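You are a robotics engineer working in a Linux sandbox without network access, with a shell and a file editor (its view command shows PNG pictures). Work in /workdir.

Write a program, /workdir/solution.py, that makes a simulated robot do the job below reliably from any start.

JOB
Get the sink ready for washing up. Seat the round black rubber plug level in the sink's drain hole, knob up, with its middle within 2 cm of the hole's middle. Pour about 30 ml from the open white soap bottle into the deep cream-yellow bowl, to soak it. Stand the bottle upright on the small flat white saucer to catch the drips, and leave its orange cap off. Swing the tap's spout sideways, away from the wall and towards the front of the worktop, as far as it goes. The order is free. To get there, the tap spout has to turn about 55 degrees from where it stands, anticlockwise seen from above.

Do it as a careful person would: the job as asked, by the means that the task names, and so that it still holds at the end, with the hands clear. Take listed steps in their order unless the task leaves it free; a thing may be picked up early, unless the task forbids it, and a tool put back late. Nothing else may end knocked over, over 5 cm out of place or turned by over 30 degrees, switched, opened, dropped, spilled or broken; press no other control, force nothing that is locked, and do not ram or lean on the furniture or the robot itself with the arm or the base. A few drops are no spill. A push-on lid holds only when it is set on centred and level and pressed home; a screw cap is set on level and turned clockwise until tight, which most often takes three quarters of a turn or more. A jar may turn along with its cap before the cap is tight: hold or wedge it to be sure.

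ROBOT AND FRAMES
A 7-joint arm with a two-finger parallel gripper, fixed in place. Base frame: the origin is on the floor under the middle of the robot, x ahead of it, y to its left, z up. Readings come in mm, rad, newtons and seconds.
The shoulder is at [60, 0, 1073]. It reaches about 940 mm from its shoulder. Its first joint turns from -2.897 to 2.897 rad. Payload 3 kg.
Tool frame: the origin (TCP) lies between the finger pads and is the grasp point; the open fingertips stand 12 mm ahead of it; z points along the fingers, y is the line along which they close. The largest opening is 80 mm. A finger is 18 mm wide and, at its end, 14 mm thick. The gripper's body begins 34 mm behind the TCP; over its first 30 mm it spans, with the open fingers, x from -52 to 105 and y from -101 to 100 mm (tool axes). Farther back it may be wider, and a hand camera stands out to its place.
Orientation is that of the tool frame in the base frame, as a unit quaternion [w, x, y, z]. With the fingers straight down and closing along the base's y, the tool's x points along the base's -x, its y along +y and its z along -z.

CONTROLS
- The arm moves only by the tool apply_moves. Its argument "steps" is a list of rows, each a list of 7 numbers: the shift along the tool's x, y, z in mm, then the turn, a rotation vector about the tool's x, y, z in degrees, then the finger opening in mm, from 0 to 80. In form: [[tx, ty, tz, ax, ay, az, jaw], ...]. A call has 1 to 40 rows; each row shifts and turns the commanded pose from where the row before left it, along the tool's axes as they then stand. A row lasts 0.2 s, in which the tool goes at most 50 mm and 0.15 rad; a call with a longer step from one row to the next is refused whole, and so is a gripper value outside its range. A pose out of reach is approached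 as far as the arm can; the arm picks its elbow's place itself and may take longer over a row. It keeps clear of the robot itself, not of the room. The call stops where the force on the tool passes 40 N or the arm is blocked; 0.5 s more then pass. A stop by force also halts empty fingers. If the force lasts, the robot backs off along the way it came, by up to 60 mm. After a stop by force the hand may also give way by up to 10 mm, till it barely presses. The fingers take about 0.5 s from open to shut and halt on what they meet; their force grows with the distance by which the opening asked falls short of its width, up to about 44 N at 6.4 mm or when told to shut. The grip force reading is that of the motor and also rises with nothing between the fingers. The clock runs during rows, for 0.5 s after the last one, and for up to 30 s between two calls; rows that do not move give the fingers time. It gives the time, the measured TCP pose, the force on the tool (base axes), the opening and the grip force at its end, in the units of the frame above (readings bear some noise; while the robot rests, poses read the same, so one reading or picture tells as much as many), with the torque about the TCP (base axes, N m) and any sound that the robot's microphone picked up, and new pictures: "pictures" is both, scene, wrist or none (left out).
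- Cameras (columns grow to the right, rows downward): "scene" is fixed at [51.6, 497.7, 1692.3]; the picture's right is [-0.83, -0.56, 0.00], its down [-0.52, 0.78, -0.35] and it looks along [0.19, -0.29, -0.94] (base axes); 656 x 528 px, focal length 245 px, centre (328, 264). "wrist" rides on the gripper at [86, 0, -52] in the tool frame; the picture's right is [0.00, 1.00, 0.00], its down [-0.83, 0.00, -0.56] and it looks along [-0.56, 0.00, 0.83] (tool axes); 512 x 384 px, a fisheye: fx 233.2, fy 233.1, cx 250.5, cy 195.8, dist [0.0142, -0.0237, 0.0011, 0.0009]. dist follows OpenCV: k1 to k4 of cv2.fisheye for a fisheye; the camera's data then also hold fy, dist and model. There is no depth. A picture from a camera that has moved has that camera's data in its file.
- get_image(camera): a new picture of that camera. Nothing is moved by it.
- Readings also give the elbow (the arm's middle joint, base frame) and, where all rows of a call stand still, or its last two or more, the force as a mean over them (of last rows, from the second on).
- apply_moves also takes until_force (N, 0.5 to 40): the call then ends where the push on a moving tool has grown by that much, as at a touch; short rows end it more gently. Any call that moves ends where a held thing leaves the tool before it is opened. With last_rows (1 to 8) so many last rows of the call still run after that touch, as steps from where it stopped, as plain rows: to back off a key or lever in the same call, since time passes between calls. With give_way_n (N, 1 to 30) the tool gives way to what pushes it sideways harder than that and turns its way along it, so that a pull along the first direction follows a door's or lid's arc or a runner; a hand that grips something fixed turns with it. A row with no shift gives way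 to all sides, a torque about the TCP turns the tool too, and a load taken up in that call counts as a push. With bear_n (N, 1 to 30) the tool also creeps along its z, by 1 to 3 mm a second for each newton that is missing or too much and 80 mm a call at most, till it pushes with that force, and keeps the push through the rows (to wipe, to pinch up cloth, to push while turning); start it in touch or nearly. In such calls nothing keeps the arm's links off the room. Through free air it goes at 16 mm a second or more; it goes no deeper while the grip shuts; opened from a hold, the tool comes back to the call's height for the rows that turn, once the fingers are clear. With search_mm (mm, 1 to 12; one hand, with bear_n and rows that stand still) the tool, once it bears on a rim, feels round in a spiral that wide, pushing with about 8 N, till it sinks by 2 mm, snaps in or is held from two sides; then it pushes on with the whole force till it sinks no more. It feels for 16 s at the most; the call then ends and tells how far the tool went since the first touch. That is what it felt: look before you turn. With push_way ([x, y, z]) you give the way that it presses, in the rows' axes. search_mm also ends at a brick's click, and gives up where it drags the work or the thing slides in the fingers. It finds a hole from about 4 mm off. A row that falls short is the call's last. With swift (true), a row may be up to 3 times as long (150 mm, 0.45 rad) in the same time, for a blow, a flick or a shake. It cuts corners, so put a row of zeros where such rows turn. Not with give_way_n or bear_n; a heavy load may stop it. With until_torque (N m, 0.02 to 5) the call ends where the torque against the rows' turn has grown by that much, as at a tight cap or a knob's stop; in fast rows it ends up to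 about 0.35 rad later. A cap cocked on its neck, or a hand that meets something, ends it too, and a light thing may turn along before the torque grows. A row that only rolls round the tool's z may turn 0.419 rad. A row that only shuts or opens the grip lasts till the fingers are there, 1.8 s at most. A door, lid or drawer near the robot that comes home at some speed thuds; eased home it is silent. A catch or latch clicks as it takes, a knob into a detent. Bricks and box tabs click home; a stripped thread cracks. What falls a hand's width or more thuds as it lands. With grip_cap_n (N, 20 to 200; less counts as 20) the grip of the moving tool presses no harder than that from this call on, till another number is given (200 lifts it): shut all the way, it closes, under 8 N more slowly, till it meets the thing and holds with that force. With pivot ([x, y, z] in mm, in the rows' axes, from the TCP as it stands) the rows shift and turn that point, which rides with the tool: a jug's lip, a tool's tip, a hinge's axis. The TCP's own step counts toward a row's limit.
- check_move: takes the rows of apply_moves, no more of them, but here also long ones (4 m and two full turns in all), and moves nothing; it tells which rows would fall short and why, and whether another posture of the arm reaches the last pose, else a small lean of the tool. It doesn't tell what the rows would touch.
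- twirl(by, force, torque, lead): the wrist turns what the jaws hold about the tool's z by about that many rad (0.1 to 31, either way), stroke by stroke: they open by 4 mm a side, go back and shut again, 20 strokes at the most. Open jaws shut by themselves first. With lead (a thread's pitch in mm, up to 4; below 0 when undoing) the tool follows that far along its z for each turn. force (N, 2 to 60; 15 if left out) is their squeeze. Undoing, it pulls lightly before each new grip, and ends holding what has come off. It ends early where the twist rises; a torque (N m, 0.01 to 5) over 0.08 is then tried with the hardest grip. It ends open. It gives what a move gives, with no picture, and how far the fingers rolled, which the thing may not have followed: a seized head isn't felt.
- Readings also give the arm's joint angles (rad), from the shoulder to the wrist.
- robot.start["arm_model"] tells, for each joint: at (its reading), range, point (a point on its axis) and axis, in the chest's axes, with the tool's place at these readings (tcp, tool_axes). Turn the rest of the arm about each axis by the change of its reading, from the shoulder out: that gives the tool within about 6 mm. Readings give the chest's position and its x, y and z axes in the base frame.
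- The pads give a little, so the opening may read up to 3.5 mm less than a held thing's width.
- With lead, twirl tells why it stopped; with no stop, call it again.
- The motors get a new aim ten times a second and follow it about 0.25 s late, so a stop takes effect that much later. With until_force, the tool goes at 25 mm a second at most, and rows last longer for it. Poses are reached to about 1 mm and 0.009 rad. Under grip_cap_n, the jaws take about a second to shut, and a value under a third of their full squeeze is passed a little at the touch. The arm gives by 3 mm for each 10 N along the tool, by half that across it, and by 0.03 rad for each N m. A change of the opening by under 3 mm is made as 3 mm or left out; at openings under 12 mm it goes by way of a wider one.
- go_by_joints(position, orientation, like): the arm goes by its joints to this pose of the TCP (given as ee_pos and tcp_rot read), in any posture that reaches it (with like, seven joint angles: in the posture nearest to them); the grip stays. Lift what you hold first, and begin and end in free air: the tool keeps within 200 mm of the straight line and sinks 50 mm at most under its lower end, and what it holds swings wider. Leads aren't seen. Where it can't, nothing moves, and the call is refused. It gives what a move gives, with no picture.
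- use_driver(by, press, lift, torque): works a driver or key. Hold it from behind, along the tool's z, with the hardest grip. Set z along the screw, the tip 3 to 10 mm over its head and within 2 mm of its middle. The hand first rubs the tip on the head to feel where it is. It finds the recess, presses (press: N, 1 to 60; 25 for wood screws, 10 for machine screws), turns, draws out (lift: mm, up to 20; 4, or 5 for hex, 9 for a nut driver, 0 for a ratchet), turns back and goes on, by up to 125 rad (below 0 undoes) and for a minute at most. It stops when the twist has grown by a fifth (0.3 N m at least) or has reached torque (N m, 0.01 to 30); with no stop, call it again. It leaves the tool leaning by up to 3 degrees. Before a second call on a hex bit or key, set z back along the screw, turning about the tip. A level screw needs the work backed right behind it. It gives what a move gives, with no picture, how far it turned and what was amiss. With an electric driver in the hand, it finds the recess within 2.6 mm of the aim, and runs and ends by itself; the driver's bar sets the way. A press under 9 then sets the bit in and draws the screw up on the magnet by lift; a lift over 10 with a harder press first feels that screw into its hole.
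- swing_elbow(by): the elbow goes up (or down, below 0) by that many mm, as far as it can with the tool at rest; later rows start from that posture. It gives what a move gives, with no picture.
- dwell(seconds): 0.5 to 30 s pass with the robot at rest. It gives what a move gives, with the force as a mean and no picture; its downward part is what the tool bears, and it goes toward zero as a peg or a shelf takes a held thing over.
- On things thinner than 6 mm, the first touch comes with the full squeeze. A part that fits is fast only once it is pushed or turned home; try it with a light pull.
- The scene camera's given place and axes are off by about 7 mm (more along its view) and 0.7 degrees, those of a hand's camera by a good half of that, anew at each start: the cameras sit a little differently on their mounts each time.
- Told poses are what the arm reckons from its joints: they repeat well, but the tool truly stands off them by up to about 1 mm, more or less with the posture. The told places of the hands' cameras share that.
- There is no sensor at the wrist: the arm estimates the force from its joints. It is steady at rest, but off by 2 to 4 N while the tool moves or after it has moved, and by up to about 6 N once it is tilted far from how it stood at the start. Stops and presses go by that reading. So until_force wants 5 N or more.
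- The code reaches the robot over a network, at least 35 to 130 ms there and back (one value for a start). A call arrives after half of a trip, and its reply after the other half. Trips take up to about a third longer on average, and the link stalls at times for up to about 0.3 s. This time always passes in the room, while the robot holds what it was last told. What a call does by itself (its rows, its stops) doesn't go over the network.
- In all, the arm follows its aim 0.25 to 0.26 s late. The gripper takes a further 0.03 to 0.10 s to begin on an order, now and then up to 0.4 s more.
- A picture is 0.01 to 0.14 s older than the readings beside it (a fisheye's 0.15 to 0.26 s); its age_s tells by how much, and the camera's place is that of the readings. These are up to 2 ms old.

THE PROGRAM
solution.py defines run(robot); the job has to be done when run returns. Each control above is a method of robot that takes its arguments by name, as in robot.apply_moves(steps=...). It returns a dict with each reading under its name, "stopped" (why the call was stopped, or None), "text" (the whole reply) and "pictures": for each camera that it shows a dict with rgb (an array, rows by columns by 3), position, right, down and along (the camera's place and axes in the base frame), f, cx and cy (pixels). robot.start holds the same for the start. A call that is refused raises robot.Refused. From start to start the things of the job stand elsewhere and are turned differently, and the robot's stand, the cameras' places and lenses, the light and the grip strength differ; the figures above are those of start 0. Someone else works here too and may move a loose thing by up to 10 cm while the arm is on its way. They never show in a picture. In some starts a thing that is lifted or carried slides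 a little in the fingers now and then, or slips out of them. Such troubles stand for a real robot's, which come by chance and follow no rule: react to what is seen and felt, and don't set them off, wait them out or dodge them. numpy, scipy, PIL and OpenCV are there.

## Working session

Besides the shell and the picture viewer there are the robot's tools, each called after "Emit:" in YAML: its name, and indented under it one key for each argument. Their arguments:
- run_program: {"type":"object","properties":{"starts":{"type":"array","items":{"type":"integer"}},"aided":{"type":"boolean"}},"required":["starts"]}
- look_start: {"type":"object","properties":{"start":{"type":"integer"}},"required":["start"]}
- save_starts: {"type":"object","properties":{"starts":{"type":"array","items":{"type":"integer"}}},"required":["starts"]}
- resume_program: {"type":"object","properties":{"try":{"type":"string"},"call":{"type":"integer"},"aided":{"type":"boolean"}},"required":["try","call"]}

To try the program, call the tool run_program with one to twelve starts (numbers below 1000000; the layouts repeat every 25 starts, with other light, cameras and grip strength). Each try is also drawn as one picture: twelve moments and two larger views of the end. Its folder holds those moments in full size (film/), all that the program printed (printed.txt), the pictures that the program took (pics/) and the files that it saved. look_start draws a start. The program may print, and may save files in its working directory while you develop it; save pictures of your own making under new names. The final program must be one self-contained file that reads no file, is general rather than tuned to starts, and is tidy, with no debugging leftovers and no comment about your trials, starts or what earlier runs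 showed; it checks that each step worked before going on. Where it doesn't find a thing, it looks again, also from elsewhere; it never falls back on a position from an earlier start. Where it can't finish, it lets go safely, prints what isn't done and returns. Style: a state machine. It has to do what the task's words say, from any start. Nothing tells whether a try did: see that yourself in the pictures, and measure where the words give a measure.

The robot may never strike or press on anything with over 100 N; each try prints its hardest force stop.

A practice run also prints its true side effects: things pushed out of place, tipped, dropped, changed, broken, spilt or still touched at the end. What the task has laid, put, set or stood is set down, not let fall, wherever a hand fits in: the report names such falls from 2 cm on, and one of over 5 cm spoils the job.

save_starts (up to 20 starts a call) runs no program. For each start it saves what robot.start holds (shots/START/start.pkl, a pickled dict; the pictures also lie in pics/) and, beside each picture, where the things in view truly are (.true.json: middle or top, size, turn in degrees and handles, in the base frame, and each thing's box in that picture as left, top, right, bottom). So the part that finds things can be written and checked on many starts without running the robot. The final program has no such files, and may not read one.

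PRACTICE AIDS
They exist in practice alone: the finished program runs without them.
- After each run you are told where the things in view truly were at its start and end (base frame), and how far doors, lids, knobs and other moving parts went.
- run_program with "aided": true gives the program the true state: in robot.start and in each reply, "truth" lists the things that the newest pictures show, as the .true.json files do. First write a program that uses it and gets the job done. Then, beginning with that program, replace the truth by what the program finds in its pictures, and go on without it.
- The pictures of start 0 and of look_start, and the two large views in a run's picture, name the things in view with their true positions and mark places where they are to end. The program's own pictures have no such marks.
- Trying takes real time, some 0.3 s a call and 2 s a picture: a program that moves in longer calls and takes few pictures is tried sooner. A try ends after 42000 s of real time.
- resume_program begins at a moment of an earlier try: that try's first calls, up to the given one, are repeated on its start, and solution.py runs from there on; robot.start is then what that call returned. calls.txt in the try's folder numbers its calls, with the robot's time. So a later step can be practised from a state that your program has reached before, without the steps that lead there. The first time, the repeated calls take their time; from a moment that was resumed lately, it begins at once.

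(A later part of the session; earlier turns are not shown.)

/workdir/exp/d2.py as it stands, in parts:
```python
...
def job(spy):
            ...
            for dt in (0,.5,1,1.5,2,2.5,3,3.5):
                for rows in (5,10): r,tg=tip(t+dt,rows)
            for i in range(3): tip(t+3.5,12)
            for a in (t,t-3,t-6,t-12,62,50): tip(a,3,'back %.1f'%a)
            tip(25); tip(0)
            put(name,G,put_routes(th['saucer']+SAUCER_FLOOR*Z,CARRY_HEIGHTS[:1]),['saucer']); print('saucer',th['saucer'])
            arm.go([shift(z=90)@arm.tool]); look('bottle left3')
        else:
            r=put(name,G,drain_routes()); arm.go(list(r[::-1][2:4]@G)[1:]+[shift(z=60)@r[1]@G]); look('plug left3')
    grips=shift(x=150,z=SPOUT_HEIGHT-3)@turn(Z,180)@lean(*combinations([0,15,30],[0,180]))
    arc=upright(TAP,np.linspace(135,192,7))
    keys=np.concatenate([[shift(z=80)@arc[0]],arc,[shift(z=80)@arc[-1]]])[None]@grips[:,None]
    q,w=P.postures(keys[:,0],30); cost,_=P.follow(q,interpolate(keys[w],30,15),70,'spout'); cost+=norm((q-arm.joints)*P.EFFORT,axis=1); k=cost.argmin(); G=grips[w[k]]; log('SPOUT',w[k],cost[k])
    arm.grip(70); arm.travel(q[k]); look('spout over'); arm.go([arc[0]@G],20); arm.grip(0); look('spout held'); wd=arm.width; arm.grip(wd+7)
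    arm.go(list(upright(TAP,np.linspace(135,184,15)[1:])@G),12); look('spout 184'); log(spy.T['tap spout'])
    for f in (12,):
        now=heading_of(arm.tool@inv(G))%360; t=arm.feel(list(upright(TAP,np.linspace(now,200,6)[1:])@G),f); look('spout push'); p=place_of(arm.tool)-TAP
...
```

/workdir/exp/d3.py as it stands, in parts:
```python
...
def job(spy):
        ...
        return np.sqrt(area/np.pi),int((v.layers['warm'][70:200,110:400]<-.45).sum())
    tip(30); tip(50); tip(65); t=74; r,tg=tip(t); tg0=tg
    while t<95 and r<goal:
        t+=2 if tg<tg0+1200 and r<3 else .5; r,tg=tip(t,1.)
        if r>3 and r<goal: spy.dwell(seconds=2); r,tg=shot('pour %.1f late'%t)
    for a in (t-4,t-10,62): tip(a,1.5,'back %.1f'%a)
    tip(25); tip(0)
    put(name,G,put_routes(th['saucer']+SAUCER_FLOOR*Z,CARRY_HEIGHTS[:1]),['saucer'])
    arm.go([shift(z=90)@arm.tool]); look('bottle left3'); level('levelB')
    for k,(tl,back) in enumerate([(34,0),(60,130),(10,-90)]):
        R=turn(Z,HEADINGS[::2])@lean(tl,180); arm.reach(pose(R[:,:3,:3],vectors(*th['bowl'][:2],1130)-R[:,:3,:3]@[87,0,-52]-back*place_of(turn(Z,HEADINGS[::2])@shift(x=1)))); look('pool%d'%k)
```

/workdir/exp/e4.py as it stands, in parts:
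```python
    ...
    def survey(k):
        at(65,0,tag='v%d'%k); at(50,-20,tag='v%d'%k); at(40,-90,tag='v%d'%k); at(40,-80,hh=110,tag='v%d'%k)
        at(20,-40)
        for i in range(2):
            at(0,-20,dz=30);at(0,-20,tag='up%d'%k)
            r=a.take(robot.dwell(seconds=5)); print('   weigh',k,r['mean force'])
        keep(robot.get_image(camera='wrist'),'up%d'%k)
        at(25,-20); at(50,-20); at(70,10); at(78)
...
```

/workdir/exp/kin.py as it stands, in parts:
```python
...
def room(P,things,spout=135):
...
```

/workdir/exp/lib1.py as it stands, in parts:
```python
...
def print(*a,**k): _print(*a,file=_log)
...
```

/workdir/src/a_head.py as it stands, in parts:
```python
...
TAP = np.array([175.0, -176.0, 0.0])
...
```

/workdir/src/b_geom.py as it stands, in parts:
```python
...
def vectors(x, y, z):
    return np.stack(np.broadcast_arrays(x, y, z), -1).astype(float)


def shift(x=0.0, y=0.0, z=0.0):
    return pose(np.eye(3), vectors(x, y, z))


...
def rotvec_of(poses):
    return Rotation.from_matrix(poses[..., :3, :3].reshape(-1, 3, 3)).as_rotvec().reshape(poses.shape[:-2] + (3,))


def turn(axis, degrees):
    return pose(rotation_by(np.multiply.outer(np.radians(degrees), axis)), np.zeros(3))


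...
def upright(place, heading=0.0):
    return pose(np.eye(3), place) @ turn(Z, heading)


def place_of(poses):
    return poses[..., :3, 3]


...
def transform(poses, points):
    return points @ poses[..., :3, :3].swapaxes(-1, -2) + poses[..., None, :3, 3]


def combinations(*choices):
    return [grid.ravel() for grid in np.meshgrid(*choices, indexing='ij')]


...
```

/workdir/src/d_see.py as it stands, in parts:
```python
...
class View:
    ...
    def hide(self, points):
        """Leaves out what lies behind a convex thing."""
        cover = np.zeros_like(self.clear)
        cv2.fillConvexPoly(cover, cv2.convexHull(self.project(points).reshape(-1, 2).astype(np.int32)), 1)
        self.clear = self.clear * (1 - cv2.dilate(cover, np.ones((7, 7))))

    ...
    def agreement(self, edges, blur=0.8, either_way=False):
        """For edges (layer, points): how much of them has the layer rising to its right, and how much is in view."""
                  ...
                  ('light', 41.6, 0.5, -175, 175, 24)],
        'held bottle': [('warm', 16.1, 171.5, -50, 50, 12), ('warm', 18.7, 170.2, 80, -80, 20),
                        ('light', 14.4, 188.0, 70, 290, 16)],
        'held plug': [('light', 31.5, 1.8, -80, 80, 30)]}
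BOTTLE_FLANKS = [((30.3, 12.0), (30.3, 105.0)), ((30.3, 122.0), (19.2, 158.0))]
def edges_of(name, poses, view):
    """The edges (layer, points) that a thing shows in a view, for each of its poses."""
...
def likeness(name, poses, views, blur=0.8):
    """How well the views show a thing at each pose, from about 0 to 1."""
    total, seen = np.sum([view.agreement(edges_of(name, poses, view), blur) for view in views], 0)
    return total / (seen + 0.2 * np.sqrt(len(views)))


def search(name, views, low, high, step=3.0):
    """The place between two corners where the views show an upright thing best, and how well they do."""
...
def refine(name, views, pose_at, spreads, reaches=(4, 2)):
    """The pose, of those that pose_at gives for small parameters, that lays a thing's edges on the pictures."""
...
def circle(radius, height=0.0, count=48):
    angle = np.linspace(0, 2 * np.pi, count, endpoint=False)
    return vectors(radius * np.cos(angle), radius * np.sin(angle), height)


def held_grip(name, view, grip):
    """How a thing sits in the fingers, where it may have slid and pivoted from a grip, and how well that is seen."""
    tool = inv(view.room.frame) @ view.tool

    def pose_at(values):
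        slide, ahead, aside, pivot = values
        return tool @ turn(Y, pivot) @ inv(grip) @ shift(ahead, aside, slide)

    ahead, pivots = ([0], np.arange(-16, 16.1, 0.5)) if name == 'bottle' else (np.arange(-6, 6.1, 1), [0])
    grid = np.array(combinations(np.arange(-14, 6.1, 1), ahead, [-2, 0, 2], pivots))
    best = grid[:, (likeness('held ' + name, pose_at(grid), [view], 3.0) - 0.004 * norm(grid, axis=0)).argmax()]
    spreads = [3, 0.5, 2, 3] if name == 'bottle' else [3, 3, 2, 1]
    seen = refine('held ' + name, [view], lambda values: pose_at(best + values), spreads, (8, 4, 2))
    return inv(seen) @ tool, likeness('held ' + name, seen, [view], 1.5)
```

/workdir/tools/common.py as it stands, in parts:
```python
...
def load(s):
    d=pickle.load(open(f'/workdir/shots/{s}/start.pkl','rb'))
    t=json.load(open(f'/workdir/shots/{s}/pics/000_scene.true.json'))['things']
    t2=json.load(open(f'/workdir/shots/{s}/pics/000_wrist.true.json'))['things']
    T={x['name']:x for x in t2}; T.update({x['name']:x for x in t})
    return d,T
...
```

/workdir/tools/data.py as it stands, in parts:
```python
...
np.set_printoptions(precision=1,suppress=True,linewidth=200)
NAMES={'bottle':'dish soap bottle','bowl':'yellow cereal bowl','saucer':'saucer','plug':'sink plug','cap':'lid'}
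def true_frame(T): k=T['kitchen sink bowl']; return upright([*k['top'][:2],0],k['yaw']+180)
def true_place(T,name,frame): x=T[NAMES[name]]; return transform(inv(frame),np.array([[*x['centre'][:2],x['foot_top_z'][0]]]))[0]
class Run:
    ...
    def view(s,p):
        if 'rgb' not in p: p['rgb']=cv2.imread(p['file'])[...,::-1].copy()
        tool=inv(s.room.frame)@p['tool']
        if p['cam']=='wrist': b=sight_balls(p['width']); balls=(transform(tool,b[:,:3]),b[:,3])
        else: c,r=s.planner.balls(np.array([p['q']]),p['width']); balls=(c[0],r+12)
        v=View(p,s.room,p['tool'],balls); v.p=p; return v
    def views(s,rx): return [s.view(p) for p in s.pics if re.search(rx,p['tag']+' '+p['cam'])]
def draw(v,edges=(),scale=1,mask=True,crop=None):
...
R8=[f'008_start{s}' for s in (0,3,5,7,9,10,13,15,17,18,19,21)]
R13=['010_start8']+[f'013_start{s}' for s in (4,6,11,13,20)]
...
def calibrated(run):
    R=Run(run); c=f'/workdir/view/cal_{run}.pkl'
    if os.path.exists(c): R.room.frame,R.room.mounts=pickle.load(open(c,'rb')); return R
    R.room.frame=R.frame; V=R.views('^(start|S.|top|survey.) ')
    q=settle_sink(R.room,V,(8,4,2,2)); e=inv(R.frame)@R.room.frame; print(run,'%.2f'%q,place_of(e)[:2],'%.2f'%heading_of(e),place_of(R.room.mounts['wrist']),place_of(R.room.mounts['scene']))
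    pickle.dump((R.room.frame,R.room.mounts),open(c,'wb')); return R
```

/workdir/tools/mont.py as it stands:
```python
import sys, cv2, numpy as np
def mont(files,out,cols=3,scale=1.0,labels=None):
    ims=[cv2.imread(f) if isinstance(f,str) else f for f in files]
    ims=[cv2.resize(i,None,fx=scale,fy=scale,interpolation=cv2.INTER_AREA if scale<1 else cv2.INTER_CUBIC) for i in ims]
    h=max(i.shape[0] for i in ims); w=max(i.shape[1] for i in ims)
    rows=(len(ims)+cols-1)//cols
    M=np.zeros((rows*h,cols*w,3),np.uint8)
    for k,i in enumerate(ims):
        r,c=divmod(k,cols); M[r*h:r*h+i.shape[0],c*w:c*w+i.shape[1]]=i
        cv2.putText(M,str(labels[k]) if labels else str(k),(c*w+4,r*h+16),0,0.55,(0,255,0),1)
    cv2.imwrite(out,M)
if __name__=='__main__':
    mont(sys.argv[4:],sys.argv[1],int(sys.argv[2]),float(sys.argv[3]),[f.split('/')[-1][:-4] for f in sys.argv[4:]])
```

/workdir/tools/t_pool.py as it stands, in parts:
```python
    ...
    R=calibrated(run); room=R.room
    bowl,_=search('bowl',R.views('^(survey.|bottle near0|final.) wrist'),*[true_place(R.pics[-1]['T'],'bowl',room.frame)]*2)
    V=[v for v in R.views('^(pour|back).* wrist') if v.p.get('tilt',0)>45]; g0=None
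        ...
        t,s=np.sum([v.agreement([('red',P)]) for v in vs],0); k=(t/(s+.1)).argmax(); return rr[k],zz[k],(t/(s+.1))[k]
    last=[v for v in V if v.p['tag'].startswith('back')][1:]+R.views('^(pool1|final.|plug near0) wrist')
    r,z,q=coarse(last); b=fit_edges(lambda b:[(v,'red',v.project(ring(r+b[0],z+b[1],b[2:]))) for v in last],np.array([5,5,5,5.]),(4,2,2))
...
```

View /workdir/view/a.png

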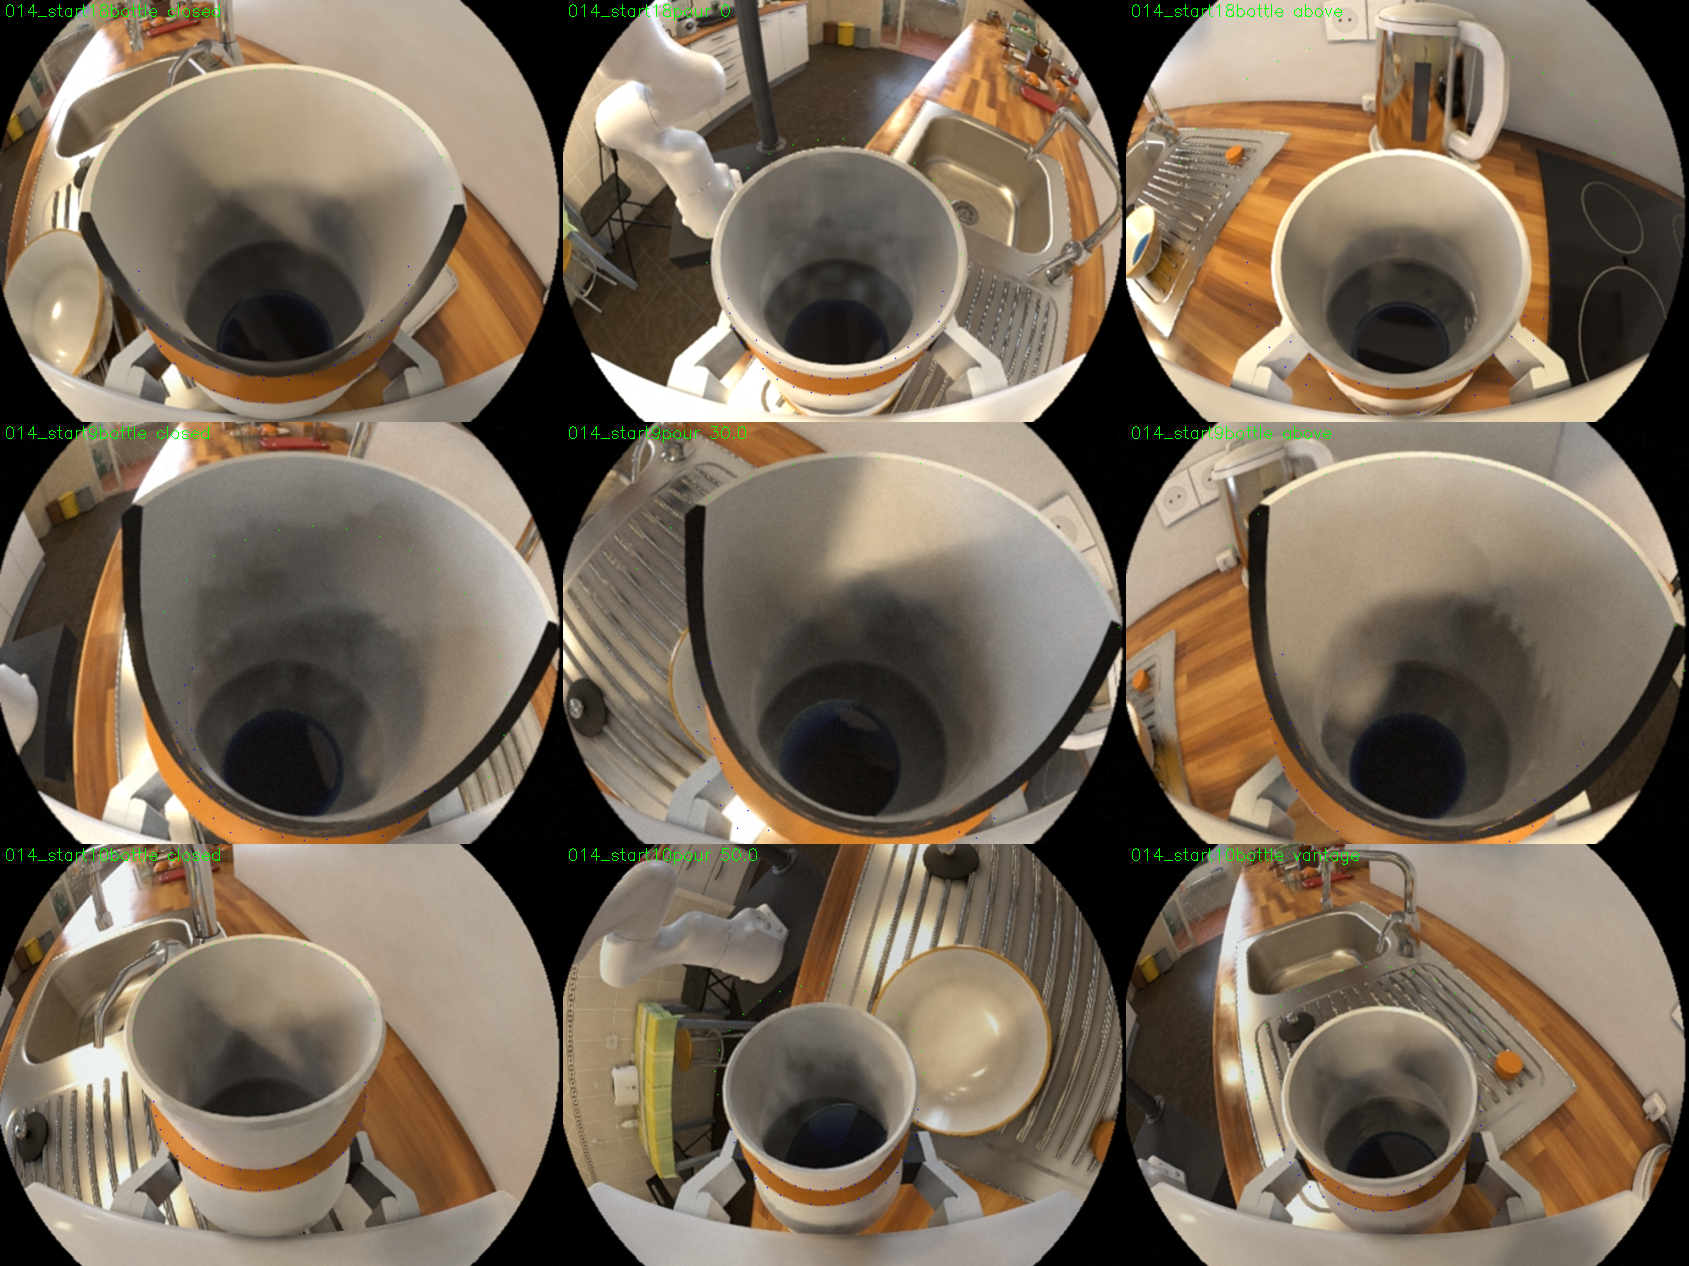

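```bash
cd /workdir
python - <<'E'
import re
s=open('src/d_see.py').read()
s=s.replace("""        'held bottle': [('warm', 16.1, 171.5, -50, 50, 12), ('warm', 18.7, 170.2, 80, -80, 20),
                        ('light', 14.4, 188.0, 70, 290, 16)],
""","""        'held bottle': [('light', 14.3, 188.0, -175, 175, 30), ('light', 16.0, 188.0, 175, -175, 30),
                        ('warm', 18.7, 170.2, 45, -45, 10)],
""")
s=s[:s.index('def held_grip')]+'''def held_grip(name, view, grip, spans):
    """How a thing sits in the fingers, and how well that is seen.

    It is sought around a grip, within spans of its shifts ahead, aside and up and of its turn between the pads.
    """
    tool = inv(view.room.frame) @ view.tool

    def pose_at(values):
        ahead, aside, up, pivot = values
        return tool @ turn(Y, pivot) @ inv(grip) @ shift(ahead, aside, up)

    grid = np.array(combinations(*[np.arange(low, high + 0.1, 0.75) for low, high in spans]))
    best = grid[:, (likeness('held ' + name, pose_at(grid), [view], 2.5) - 0.002 * norm(grid, axis=0)).argmax()]
    spreads = [2 if high > low else 0.2 for low, high in spans]
    seen = refine('held ' + name, [view], lambda values: pose_at(best + values), spreads, (5, 3))
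    return inv(seen) @ tool, likeness('held ' + name, seen, [view], 1.5)
'''
open('src/d_see.py','w').write(s)
E
cat > tools/t_held2.py <<'E'
exec(open('/workdir/tools/data.py').read())
def true_grip(v,R):
    x=v.p['T']['dish soap bottle']; t=inv(R.frame)@v.tool; c=transform(inv(R.frame),np.array([x['centre']]))[0]
    return (inv(t)@np.r_[c,1])[:3]
for run in [f'014_start{s}' for s in (0,3,9,10,14,18)]+R13[1:]:
    R=calibrated(run); o=[]
    V=[v for v in R.views('^(bottle (closed|lifted|above|key1|down|vantage)|pour (0|30.0|50.0|48.0|0.0)) wrist') if 'grip' in v.p and v.p['grip'][2,3]<150]
    t0=time.time(); g0,q=held_grip('bottle',V[0],V[0].p['grip'],[(-7,7),(-5,5),(-7,7),(0,0)]); print(run,place_of(V[0].p['grip']@inv(g0)),'q%.2f'%q,'%.1fs'%(time.time()-t0))
    for v in V[1:]:
        t0=time.time(); g,q=held_grip('bottle',v,g0,[(0,0),(-.75,.75),(-27,3),(-18,18)]); d=g0@inv(g); c=transform(v.p['grip'],true_grip(v,R)[None])[0]
        o.append('%s %.1f/%.1f p%.1f q%d'%(v.p['tag'][-4:],transform(d,np.array([[0,0,171.]]))[0,2]-171,c[2]-94,np.degrees(rotvec_of(d)[1]),q*100))
    print('   ',' | '.join(o),'%.1fs'%(time.time()-t0))
E
python tools/t_held2.py
```

```text
014_start0 [-0.9 -1.6 -1. ] q0.56 0.1s
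    fted -0.1/-0.7 p-0.0 q57 | ur 0 -0.5/-0.9 p0.8 q58 | 30.0 -0.5/-1.6 p0.2 q43 | 50.0 -0.5/-0.8 p0.9 q44 |  0.0 -0.6/-1.4 p0.5 q56 | tage -0.9/-1.2 p0.0 q62 | bove -1.1/-1.3 p0.7 q63 | key1 -0.7/-0.4 p0.6 q63 | down -0.9/-1.2 p-0.0 q62 0.1s
014_start3 [-0.4 -2.3 -1.6] q0.51 0.1s
    fted 0.1/0.5 p-0.0 q51 | ur 0 0.1/-0.2 p1.0 q59 | 30.0 0.1/-0.6 p0.6 q47 | 50.0 -0.1/0.6 p1.2 q42 |  0.0 0.2/-0.0 p0.5 q58 | tage 0.2/0.2 p0.4 q59 | bove -0.0/0.2 p0.4 q57 | key1 0.1/-0.2 p0.2 q55 | down -0.1/-0.3 p0.3 q56 0.1s
014_start9 [ 0.8 -2.  -2.4] q0.36 0.1s
    fted -0.0/0.1 p-2.5 q34 | ur 0 -0.1/0.0 p-2.4 q40 | 30.0 0.2/0.3 p-0.9 q42 | 50.0 0.0/-0.0 p-1.8 q36 |  0.0 0.2/0.5 p-0.8 q48 | tage 0.0/0.4 p-1.4 q50 | bove -0.0/-0.1 p-2.0 q48 | key1 0.1/-0.2 p-1.6 q43 | down 0.0/-0.2 p-1.8 q44 0.1s
014_start10 [-0.8 -1.7 -0.1] q0.51 0.1s
    fted -14.4/-14.2 p-1.1 q67 | ur 0 -14.6/-14.4 p-0.9 q60 | 30.0 -14.5/-13.5 p-1.2 q54 | 50.0 -14.8/-13.7 p-0.9 q57 |  0.0 -14.6/-14.2 p-2.2 q60 | tage -14.6/-13.3 p-2.3 q64 | bove -14.8/-13.6 p-2.1 q65 | key1 -14.4/-14.1 p-1.8 q65 | down -14.4/-14.2 p-1.5 q65 0.1s
014_start14 [ 0.4 -3.  -0.4] q0.45 0.1s
    fted 0.0/0.2 p0.6 q46 | ur 0 -0.0/-0.2 p0.4 q48 | 30.0 -0.2/0.1 p0.5 q40 | 50.0 0.3/-0.1 p-2.2 q29 |  0.0 0.1/0.4 p0.6 q49 | tage -0.0/0.4 p-0.1 q46 | bove -0.0/0.6 p0.5 q43 | key1 -0.5/0.3 p-0.4 q47 | down -0.5/0.0 p0.6 q47 0.1s
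014_start18 [ 0.3 -2.6 -2.6] q0.45 0.1s
    fted -13.5/-14.5 p-0.0 q66 | ur 0 -13.3/-13.8 p-0.0 q73 | 30.0 -13.3/-13.7 p0.0 q61 | 50.0 -13.7/-14.4 p0.0 q60 |  0.0 -13.5/-14.5 p-0.3 q70 | tage -13.6/-14.9 p-0.7 q71 | bove -13.6/-14.3 p-0.8 q75 | key1 -13.1/-14.2 p-0.1 q75 | down -13.1/-14.2 p-0.2 q74 0.1s
013_start4 [-0.8 -1.9 -2.4] q0.64 0.1s
    fted -0.0/-0.4 p-0.1 q63 | ur 0 0.2/-0.5 p-0.0 q66 | 30.0 0.4/-0.3 p-0.1 q57 | 48.0 0.7/-0.1 p-0.3 q39 |  0.0 0.5/0.4 p-0.5 q68 | tage -0.0/0.1 p0.8 q59 | bove 0.3/-0.6 p0.8 q59 | key1 0.1/-0.7 p0.8 q53 | down 0.4/-0.5 p0.7 q54 0.1s
013_start6 [ 0.1 -2.7 -1.1] q0.51 0.1s
    fted -0.4/-0.8 p0.5 q52 | ur 0 -0.6/-0.9 p-0.1 q50 | 30.0 0.1/-0.3 p-0.1 q51 | 48.0 -0.0/0.1 p0.2 q50 |  0.0 0.1/-0.1 p-0.1 q46 | tage -0.1/-0.7 p-0.0 q51 | bove 0.1/-0.3 p-0.7 q46 | key1 -0.1/-1.0 p-0.3 q56 | down 0.0/-0.6 p-0.2 q56 0.1s
013_start11 [ 0.5 -2.  -1.5] q0.55 0.1s
    fted -0.4/-1.6 p-0.1 q54 | ur 0 0.2/-0.7 p-0.8 q57 | 30.0 0.0/-0.5 p-0.3 q44 | 48.0 0.5/0.2 p-1.7 q29 |  0.0 -0.0/-0.7 p-1.0 q58 | tage -0.1/-1.2 p-1.5 q53 | bove -0.3/-0.8 p-1.2 q51 | key1 -0.1/-1.1 p-1.0 q53 | down -0.1/-1.3 p-1.1 q52 0.1s
013_start13 [ 0.  -1.9 -1.6] q0.50 0.1s
    fted -0.1/-0.2 p-0.7 q50 | ur 0 -0.4/-0.2 p1.4 q55 | 30.0 -0.5/-0.3 p2.0 q45 | 48.0 -0.2/-0.9 p2.0 q31 |  0.0 -0.4/0.2 p2.0 q44 | tage -0.3/-0.3 p0.9 q57 | bove -0.4/-0.9 p1.2 q53 | key1 -0.3/0.0 p1.0 q54 | down -0.4/-0.7 p1.1 q53 0.1s
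013_start20 [ 0.3 -2.  -2.3] q0.52 0.1s
    fted 0.2/0.4 p-0.1 q52 | ur 0 0.3/-0.2 p0.6 q49 | 30.0 -0.0/-0.3 p0.7 q47 | 48.0 0.1/-0.2 p-0.2 q54 |  0.0 0.3/-0.0 p0.6 q48 | tage 0.2/-0.3 p0.5 q45 | bove 0.1/-0.1 p-0.3 q52 | key1 0.0/0.1 p-0.3 q49 | down 0.4/-0.1 p-0.3 q52 0.1s
```

```bash
cd /workdir; cat > tools/t_spout.py <<'E'
exec(open('/workdir/tools/data.py').read())
def spout_edges(headings,view):
    edges=[]
    for (r0,z0),(r1,z1),radius in ((( 35,1104),(150,1109),RAD),((178,1075),(183,1000),RAD)):
        axis=transform(upright(TAP,headings),vectors(np.linspace(r0,r1,12),0,np.linspace(z0,z1,12)))
        aside=np.cross(np.gradient(axis,axis=-2),axis-place_of(view.camera)); aside*=radius/norm(aside,axis=-1,keepdims=True)
        edges+=[('light',axis+aside),('light',axis-aside)]
    return edges
RAD=11
if __name__=='__main__':
  ims=[];lab=[]
  for run in R8+R13:
    R=calibrated(run); o=[]
    for rx in ('^(start|S.|survey.) wrist','^final. wrist','^spout (over|left) wrist'):
        V=R.views(rx)
        if not V: continue
        if rx.startswith('^spout'): groups=[[v] for v in V]
        else: groups=[V]
        for V in groups:
            H=np.arange(60,230,.5); t,s=np.sum([v.agreement(spout_edges(H,v),either_way=True) for v in V],0); sc=t/(s+.2); k=sc.argmax()
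            o.append('%.1f %.2f/%.2f'%(H[k],sc[k],sc[abs(H-H[k])>10].max()))
            if run in R13[:2]:
                for v in V[:3]: ims.append(draw(v,spout_edges(H[k],v),2)); lab.append(v.p['tag'])
    print(run,' | '.join(o))
  mont(ims[:12],'view/a.png',3,.55,lab)
E
python tools/t_spout.py
```

```text
008_start0 128.0 0.53/0.43
008_start3 131.5 0.60/0.47
008_start5 124.0 0.60/0.55
008_start7 131.0 0.58/0.50
008_start9 130.0 0.58/0.54
008_start10 124.0 0.58/0.58
008_start13 131.5 0.62/0.50
008_start15 131.5 0.55/0.44
008_start17 131.5 0.57/0.51
008_start18 131.0 0.62/0.48
008_start19 131.0 0.63/0.48
008_start21 130.5 0.59/0.43
010_start8 131.5 0.62/0.51 | 178.5 0.55/0.54 | 135.0 0.45/0.41 | 188.5 0.52/0.35
013_start4 131.0 0.62/0.55 | 189.5 0.56/0.54 | 193.0 0.44/0.41 | 187.5 0.47/0.29
013_start6 132.0 0.62/0.41 | 190.0 0.55/0.50 | 134.5 0.40/0.39 | 189.5 0.46/0.24
013_start11 129.5 0.65/0.57 | 190.0 0.58/0.52 | 186.5 0.42/0.42 | 189.5 0.45/0.28
013_start13 131.5 0.64/0.54
013_start20 131.0 0.66/0.58
```

View /workdir/view/a.png

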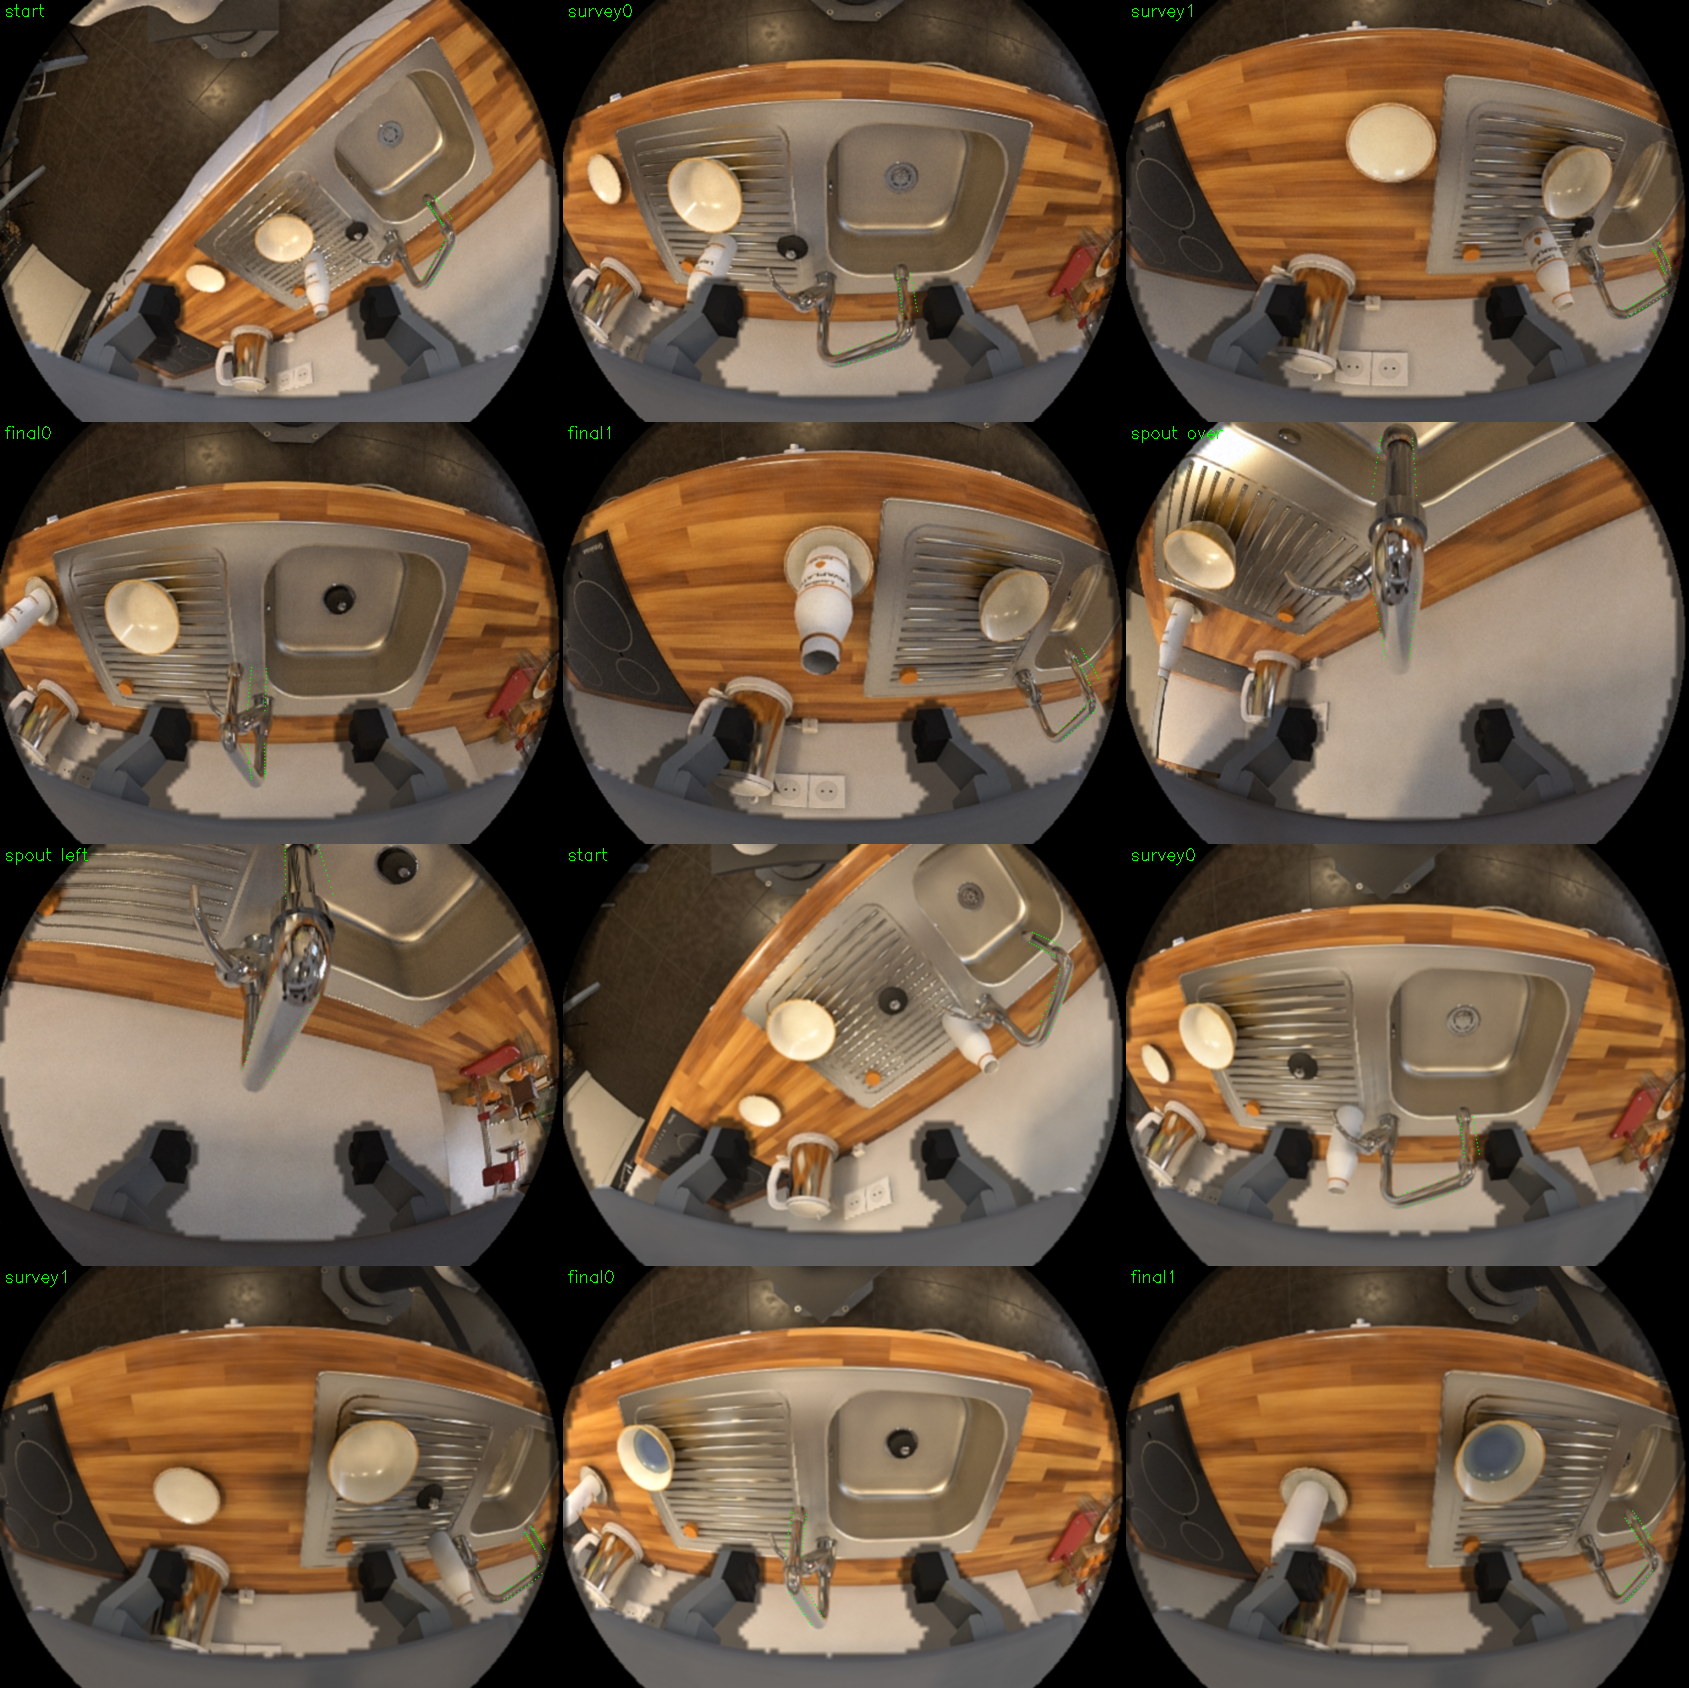

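```bash
cd /workdir; cat > tools/t_spout.py <<'E'
exec(open('/workdir/tools/data.py').read())
def rod(headings,view,r0,z0,r1,z1,radius,layer='light'):
    axis=transform(upright(TAP,headings),vectors(np.linspace(r0,r1,12),0,np.linspace(z0,z1,12)))
    aside=np.cross(np.gradient(axis,axis=-2),axis-place_of(view.camera)); aside*=radius/norm(aside,axis=-1,keepdims=True)
    return [(layer,axis-aside),(layer,(axis+aside)[...,::-1,:])]
D=[]
for run in R8+R13:
    R=calibrated(run); D.append((run,135.,R.views('^(start|S.|survey.) wrist')))
    V=R.views('^final. wrist')
    if V: D.append((run,190.,V))
def total(p,layer='light',blur=1.2):
    t,s=np.sum([v.agreement(rod(h,v,*p,layer),blur) for _,h,V in D for v in V],0); return t/s
from scipy.optimize import minimize
for name,mk,x0 in (('arm',lambda x:(35,x[0],150,x[1],x[2]),[1104,1109,11]),('nozzle',lambda x:(x[0],1065,x[1],1000,x[2]),[178,183,9]),('riser',lambda x:(x[0],990,x[1],1075,x[2]),[0,0,12])):
  for layer in ('light','warm'):
    r=minimize(lambda x:-total(mk(x),layer),x0,method='Nelder-Mead',options=dict(initial_simplex=np.vstack([x0,x0+3*np.eye(3)]),maxfev=60)); print(name,layer,r.x,-r.fun,total(mk(x0),layer))
E
python tools/t_spout.py
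```

```text
arm light [1106.5 1113.2   10.9] 0.7639458481443426 0.5983536859055444
arm warm [1099.1 1106.7   20.6] 0.22658402855358717 -0.14470472989053235
nozzle light [174.6 190.1   7.5] 0.4040828805332998 0.37016731602689545
nozzle warm [178.8 179.2  13.1] 0.2842736278592752 0.2301610249827428
riser light [-0.4  1.6 11.3] 0.6862989750968138 0.6704451482494621
riser warm [0.3 1.4 4.4] 0.4723844658241751 0.07206486156960401
```

```bash
cd /workdir; cat > tools/t_spout2.py <<'E'
exec(open('/workdir/tools/data.py').read())
def rod(headings,view,r0,z0,r1,z1,radius,layer='light'):
    axis=transform(upright(TAP,headings),vectors(np.linspace(r0,r1,12),0,np.linspace(z0,z1,12)))
    aside=np.cross(np.gradient(axis,axis=-2),axis-place_of(view.camera)); aside*=radius/norm(aside,axis=-1,keepdims=True)
    return [(layer,axis-aside),(layer,(axis+aside)[...,::-1,:])]
for run in R8+R13+[f'014_start{s}' for s in (0,3,9,10,14,18)]:
    R=calibrated(run); o=[]
    for rx in ('^(start|S.|survey.) wrist','^(S1|survey0) wrist','^final. wrist','^final0 wrist','^spout over wrist','^spout left wrist'):
        V=R.views(rx)
        if not V: continue
        H=np.arange(60,230,.5); t,s=np.sum([v.agreement(rod(H,v,35,1106.5,150,1113.2,10.9)+rod(H,v,175,1065,189,1000,7.8),1.2) for v in V],0); sc=t/(s+.2); k=sc.argmax()
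        o.append('%.1f %.2f/%.2f'%(H[k],sc[k],sc[abs(H-H[k])>10].max()))
    print(run,' | '.join(o))
E
python tools/t_spout2.py
```

```text
008_start0 134.5 0.49/0.12 | 136.5 0.56/0.38
008_start3 134.0 0.67/0.15 | 133.5 0.61/0.37
008_start5 135.5 0.49/0.24 | 134.5 0.61/0.32
008_start7 134.5 0.64/0.29 | 135.5 0.63/0.37
008_start9 134.0 0.53/0.27 | 134.5 0.57/0.32
008_start10 136.5 0.51/0.28 | 135.0 0.59/0.35
008_start13 134.5 0.54/0.19 | 134.5 0.60/0.35
008_start15 134.0 0.60/0.14 | 134.5 0.57/0.39
008_start17 135.0 0.53/0.24 | 135.0 0.59/0.37
008_start18 134.0 0.56/0.14 | 135.0 0.53/0.36
008_start19 134.5 0.43/0.14 | 134.0 0.60/0.34
008_start21 134.5 0.66/0.17 | 133.5 0.59/0.37
010_start8 135.0 0.62/0.26 | 132.0 0.59/0.33 | 188.5 0.45/0.25 | 188.5 0.41/0.25 | 134.5 0.40/0.19 | 192.0 0.39/0.07
013_start4 130.5 0.50/0.23 | 135.0 0.53/0.38 | 189.0 0.45/0.32 | 188.5 0.42/0.28 | 134.5 0.37/0.18 | 186.0 0.34/0.10
013_start6 135.0 0.58/0.19 | 134.5 0.58/0.34 | 189.5 0.44/0.26 | 189.5 0.34/0.26 | 134.5 0.32/0.15 | 189.5 0.35/0.07
013_start11 134.5 0.62/0.25 | 134.5 0.62/0.37 | 188.5 0.48/0.29 | 188.0 0.43/0.26 | 134.5 0.30/0.15 | 189.5 0.33/0.09
013_start13 135.0 0.54/0.18 | 135.0 0.62/0.33
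013_start20 135.0 0.63/0.22 | 135.0 0.56/0.29
014_start0 134.0 0.48/0.21 | 135.0 0.54/0.32
014_start3 134.5 0.64/0.22 | 135.0 0.59/0.37
014_start9 135.0 0.52/0.25 | 135.0 0.56/0.32
014_start10 135.5 0.48/0.24 | 135.0 0.63/0.36
014_start14 135.0 0.51/0.28 | 134.5 0.57/0.38
014_start18 134.0 0.59/0.24 | 134.5 0.57/0.33
```

```bash
cd /workdir; cat > tools/t_refind.py <<'E'
exec(open('/workdir/tools/data.py').read())
HULL=np.vstack([circle(17,188),circle(19,171),circle(30,125),circle(30,0)])
def t(R,name,rx,hide=None,reach=24,step=2):
    o=[]
    for v in R.views(rx):
        T=true_place(v.p['T'],name,R.room.frame)
        if name=='saucer': T[2]=900
        if hide=='held': v.hide(transform(inv(R.room.frame)@v.tool@inv(v.p['grip']),HULL))
        if hide=='stood': v.hide(true_place(v.p['T'],'bottle',R.room.frame)+HULL)
        p,s=search(name,[v],T-(reach,reach,0),T+(reach,reach,0),step); seen=v.agreement(edges_of(name,upright(T),v))[1]
        f=max(search(name,[v],T+d-(reach,reach,0),T+d+(reach,reach,0),step)[1] for d in ((45,0,0),(-45,0,0),(0,45,0),(0,-45,0)))
        o.append('%.0f(%d,%d,v%d)'%(norm(p-T),s*100,f*100,seen*100))
    return ' '.join(o)
runs=R13+[f'014_start{s}' for s in (0,3,9,10,14,18)]; RR=[calibrated(r) for r in runs]
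for title,a in (('saucer vantage/above',('saucer','^bottle (vantage|above) ','held')),('bowl tipping',('bowl','^pour (30.0|48.0|50.0|65.0|66.0|78.0|84.0) wrist','held')),('bottle near',('bottle','^bottle near[012] wrist')),('bottle left',('bottle','^bottle left')),('saucer left',('saucer','^bottle left','stood')),('plug near',('plug','^plug near[012] wrist')),('plug left',('plug','^plug left'))):
    print(title)
    for R in RR[::2] if title[:4]!='plug' and title[:8]!='saucer v' else RR:
        s=t(R,*a)
        if s: print('  ',R.run[9:],s)
E
python tools/t_refind.py
```

```text
saucer vantage/above
   8 6(21,28,v2) 34(0,18,v0) 6(77,69,v75) 4(11,11,v0)
   4 34(0,0,v0) 34(0,6,v0) 34(0,0,v0) 7(76,76,v69) 18(16,14,v0)
   6 9(39,38,v16) 3(51,30,v22) 8(80,80,v88) 24(14,12,v0)
   11 6(31,30,v0) 3(68,26,v44) 4(78,72,v75) 4(11,10,v0)
   13 2(67,58,v44) 34(0,0,v0) 7(34,31,v8) 26(18,18,v2)
   20 34(0,0,v0) 34(0,0,v0) 34(0,13,v0) 3(76,55,v72) 26(9,8,v0)
   0 7(47,25,v2) 0(54,29,v25) 2(77,54,v75) 21(5,4,v0)
   3 3(82,47,v100) 34(0,0,v0) 26(12,16,v0) 24(3,8,v0)
   9 2(72,70,v61) 34(0,0,v0) 2(79,76,v100) 34(0,0,v0)
   10 5(51,44,v19) 34(0,0,v0) 2(78,63,v77) 13(20,16,v2)
   14 14(37,33,v0) 3(59,32,v30) 7(79,78,v77) 30(16,19,v0)
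   18 26(36,40,v0) 3(56,28,v30) 3(76,75,v86) 25(4,5,v0)
bowl tipping
   6 2(40,17,v16) 2(65,20,v38) 2(67,22,v47) 3(34,22,v22) 4(31,15,v22)
   13 3(31,11,v11) 0(61,20,v33) 0(66,12,v41) 1(39,21,v22) 5(43,20,v19) 5(41,22,v22)
   0 2(34,15,v11) 1(70,18,v47) 2(72,23,v58) 2(54,12,v25) 2(52,34,v19)
   9 34(0,0,v0) 34(0,11,v0) 3(35,13,v11) 4(12,11,v2) 2(11,11,v0)
   14 2(44,18,v16) 2(63,22,v36) 1(64,23,v41) 3(48,26,v19) 2(42,21,v13)
bottle near
   8 1(66,21,v100) 1(67,25,v100) 1(70,15,v100)
   6 2(69,13,v100) 3(64,14,v100) 2(68,18,v100)
   13 1(71,20,v100) 2(69,21,v100) 2(62,15,v100)
   0 1(66,20,v100) 2(72,16,v100) 3(74,24,v100)
   9 0(71,22,v100) 2(55,20,v100) 2(43,17,v100)
   14 2(68,24,v100) 3(68,23,v100) 3(71,15,v100)
bottle left
   8 1(69,21,v100) 1(68,18,v100) 0(67,19,v100)
   6 2(68,17,v100) 3(56,19,v100) 2(70,26,v100)
   13 3(52,24,v100) 3(59,18,v100) 1(55,22,v100)
   0 2(65,18,v100) 1(66,20,v100) 1(57,17,v100)
   9 3(46,17,v100) 3(57,22,v100) 1(64,18,v100)
   14 3(74,19,v100) 3(74,19,v100) 2(70,16,v100)
saucer left
   8 2(67,22,v66) 2(59,18,v72) 2(66,23,v72)
   6 3(75,17,v69) 3(77,16,v75) 3(76,46,v72)
   13 2(56,21,v69) 2(66,30,v75) 1(59,37,v72)
   0 1(75,16,v66) 1(76,15,v72) 0(76,24,v72)
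   9 1(75,23,v66) 0(76,23,v72) 0(76,24,v72)
   14 2(74,26,v66) 2(76,20,v72) 2(76,25,v72)
plug near
   8 1(79,30,v100) 1(77,29,v100) 2(43,33,v46) 1(81,28,v100) 1(81,29,v100) 1(77,25,v100) 1(78,39,v100) 1(79,27,v100) 1(70,32,v100)
   4 1(79,31,v100) 1(78,31,v100) 1(69,22,v100)
   6 2(77,26,v100) 2(77,22,v100) 2(65,29,v100)
   11 1(82,30,v100) 0(81,28,v100) 1(70,26,v100)
   13 1(78,28,v100) 1(79,36,v100) 1(71,25,v100)
   20 2(80,26,v100) 2(78,25,v100) 2(66,23,v100)
plug left
   8 1(77,28,v100) 1(79,34,v100) 13(57,30,v100) 1(54,32,v100) 7(47,40,v100)
   4 15(54,34,v100) 1(40,28,v100) 6(52,38,v100)
   6 14(48,27,v100) 2(52,33,v100) 8(49,35,v100)
   11 13(45,28,v100) 1(33,32,v100) 6(44,35,v100)
   13 14(50,27,v100) 2(51,33,v100) 7(50,36,v100)
   20 11(46,28,v100) 2(40,28,v100) 1(33,38,v100)
```

```bash
cd /workdir; cat > tools/t_seat.py <<'E'
exec(open('/workdir/tools/data.py').read())
ims=[];lab=[]
for run in ('013_start4','013_start6','013_start11'):
    R=calibrated(run)
    for v in R.views('^(plug (key3|left.)|final0) wrist')[-5:]:
        T=true_place(v.p['T'],'plug',R.room.frame); T[2]=763 if 'key' not in v.p['tag'] else T[2]
        ims.append(draw(v,edges_of('plug',upright(T),v),2,False,330)); lab.append(v.p['tag'])
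    print(v.p['T']['sink plug'])
mont(ims,'view/a.png',5,1,lab)
E
python tools/t_seat.py; cat start0/pics/000_scene.json | head -c 600; ls start0/pics shots/0/pics; python -c "
import json
d=json.load(open('shots/0/pics/000_scene.true.json'))
for x in (d if isinstance(d,list) else d['things']): print(str(x)[:420])"
```

```text
{'name': 'sink plug', 'centre': [223.0, 537.0, 777.0], 'size': [64.0, 64.0, 27.0], 'yaw': 7.0, 'tilt': 0, 'foot_top_z': [763.0, 790.0], 'handles': [[223.0, 537.0, 786.0]]}
{'name': 'sink plug', 'centre': [588.0, 372.0, 777.0], 'size': [64.0, 64.0, 27.0], 'yaw': 24.0, 'tilt': 0, 'foot_top_z': [763.0, 790.0], 'handles': [[588.0, 372.0, 786.0]]}
{'name': 'sink plug', 'centre': [364.0, 608.0, 777.0], 'size': [64.0, 64.0, 27.0], 'yaw': -34.0, 'tilt': 0, 'foot_top_z': [763.0, 790.0], 'handles': [[364.0, 608.0, 786.0]]}
{"position": [51.6, 497.7, 1692.3], "right": [-0.8299, -0.5579, 0.0], "down": [-0.5232, 0.7783, -0.3471], "along": [0.1936, -0.2881, -0.9378], "f": 245.3, "cx": 328.0, "cy": 264.0, "age_s": 0.121}shots/0/pics:
000_scene.json
000_scene.png
000_scene.true.json
000_wrist.json
000_wrist.png
000_wrist.true.json

start0/pics:
000_scene.json
000_scene.png
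000_wrist.json
000_wrist.png
{'name': 'sink plug', 'centre': [419.0, 446.0, 915.0], 'size': [64.0, 64.0, 27.0], 'yaw': -13.0, 'tilt': 0, 'foot_top_z': [902.0, 929.0], 'handles': [[419.0, 446.0, 924.0]], 'box': [235, 265, 254, 283]}
{'name': 'kitchen sink bowl', 'top': [223.0, 608.0, 749.0], 'size': [260.0, 270.0], 'yaw': -135.0}
{'name': 'dish soap bottle', 'centre': [551.0, 311.0, 996.0], 'size': [60.0, 60.0, 188.0], 'yaw': 132.0, 'tilt': 0, 'foot_top_z': [902.0, 1090.0], 'box': [214, 190, 249, 233]}
{'name': 'yellow cereal bowl', 'centre': [442.0, 234.0, 932.0], 'size': [140.0, 140.0, 59.0], 'yaw': -136.0, 'tilt': 0, 'foot_top_z': [902.0, 961.0], 'box': [254, 199, 295, 236]}
{'name': 'saucer', 'centre': [722.0, 33.0, 912.0], 'size': [124.0, 124.0, 24.0], 'yaw': -152.0, 'tilt': 0, 'foot_top_z': [900.0, 924.0], 'box': [236, 140, 267, 164]}
{'name': 'tap spout', 'centre': [395.0, 608.0, 1085.0], 'handles': [[382.0, 608.0, 1113.0]], 'moves': 'turns', 'axis': [0.0, 0.0, 1.0], 'pivot': [472.0, 607.0, 1002.0], 'now': 20.0, 'shut_open': [-10.0, 75.0], 'box': [160, 288, 236, 341]}
```

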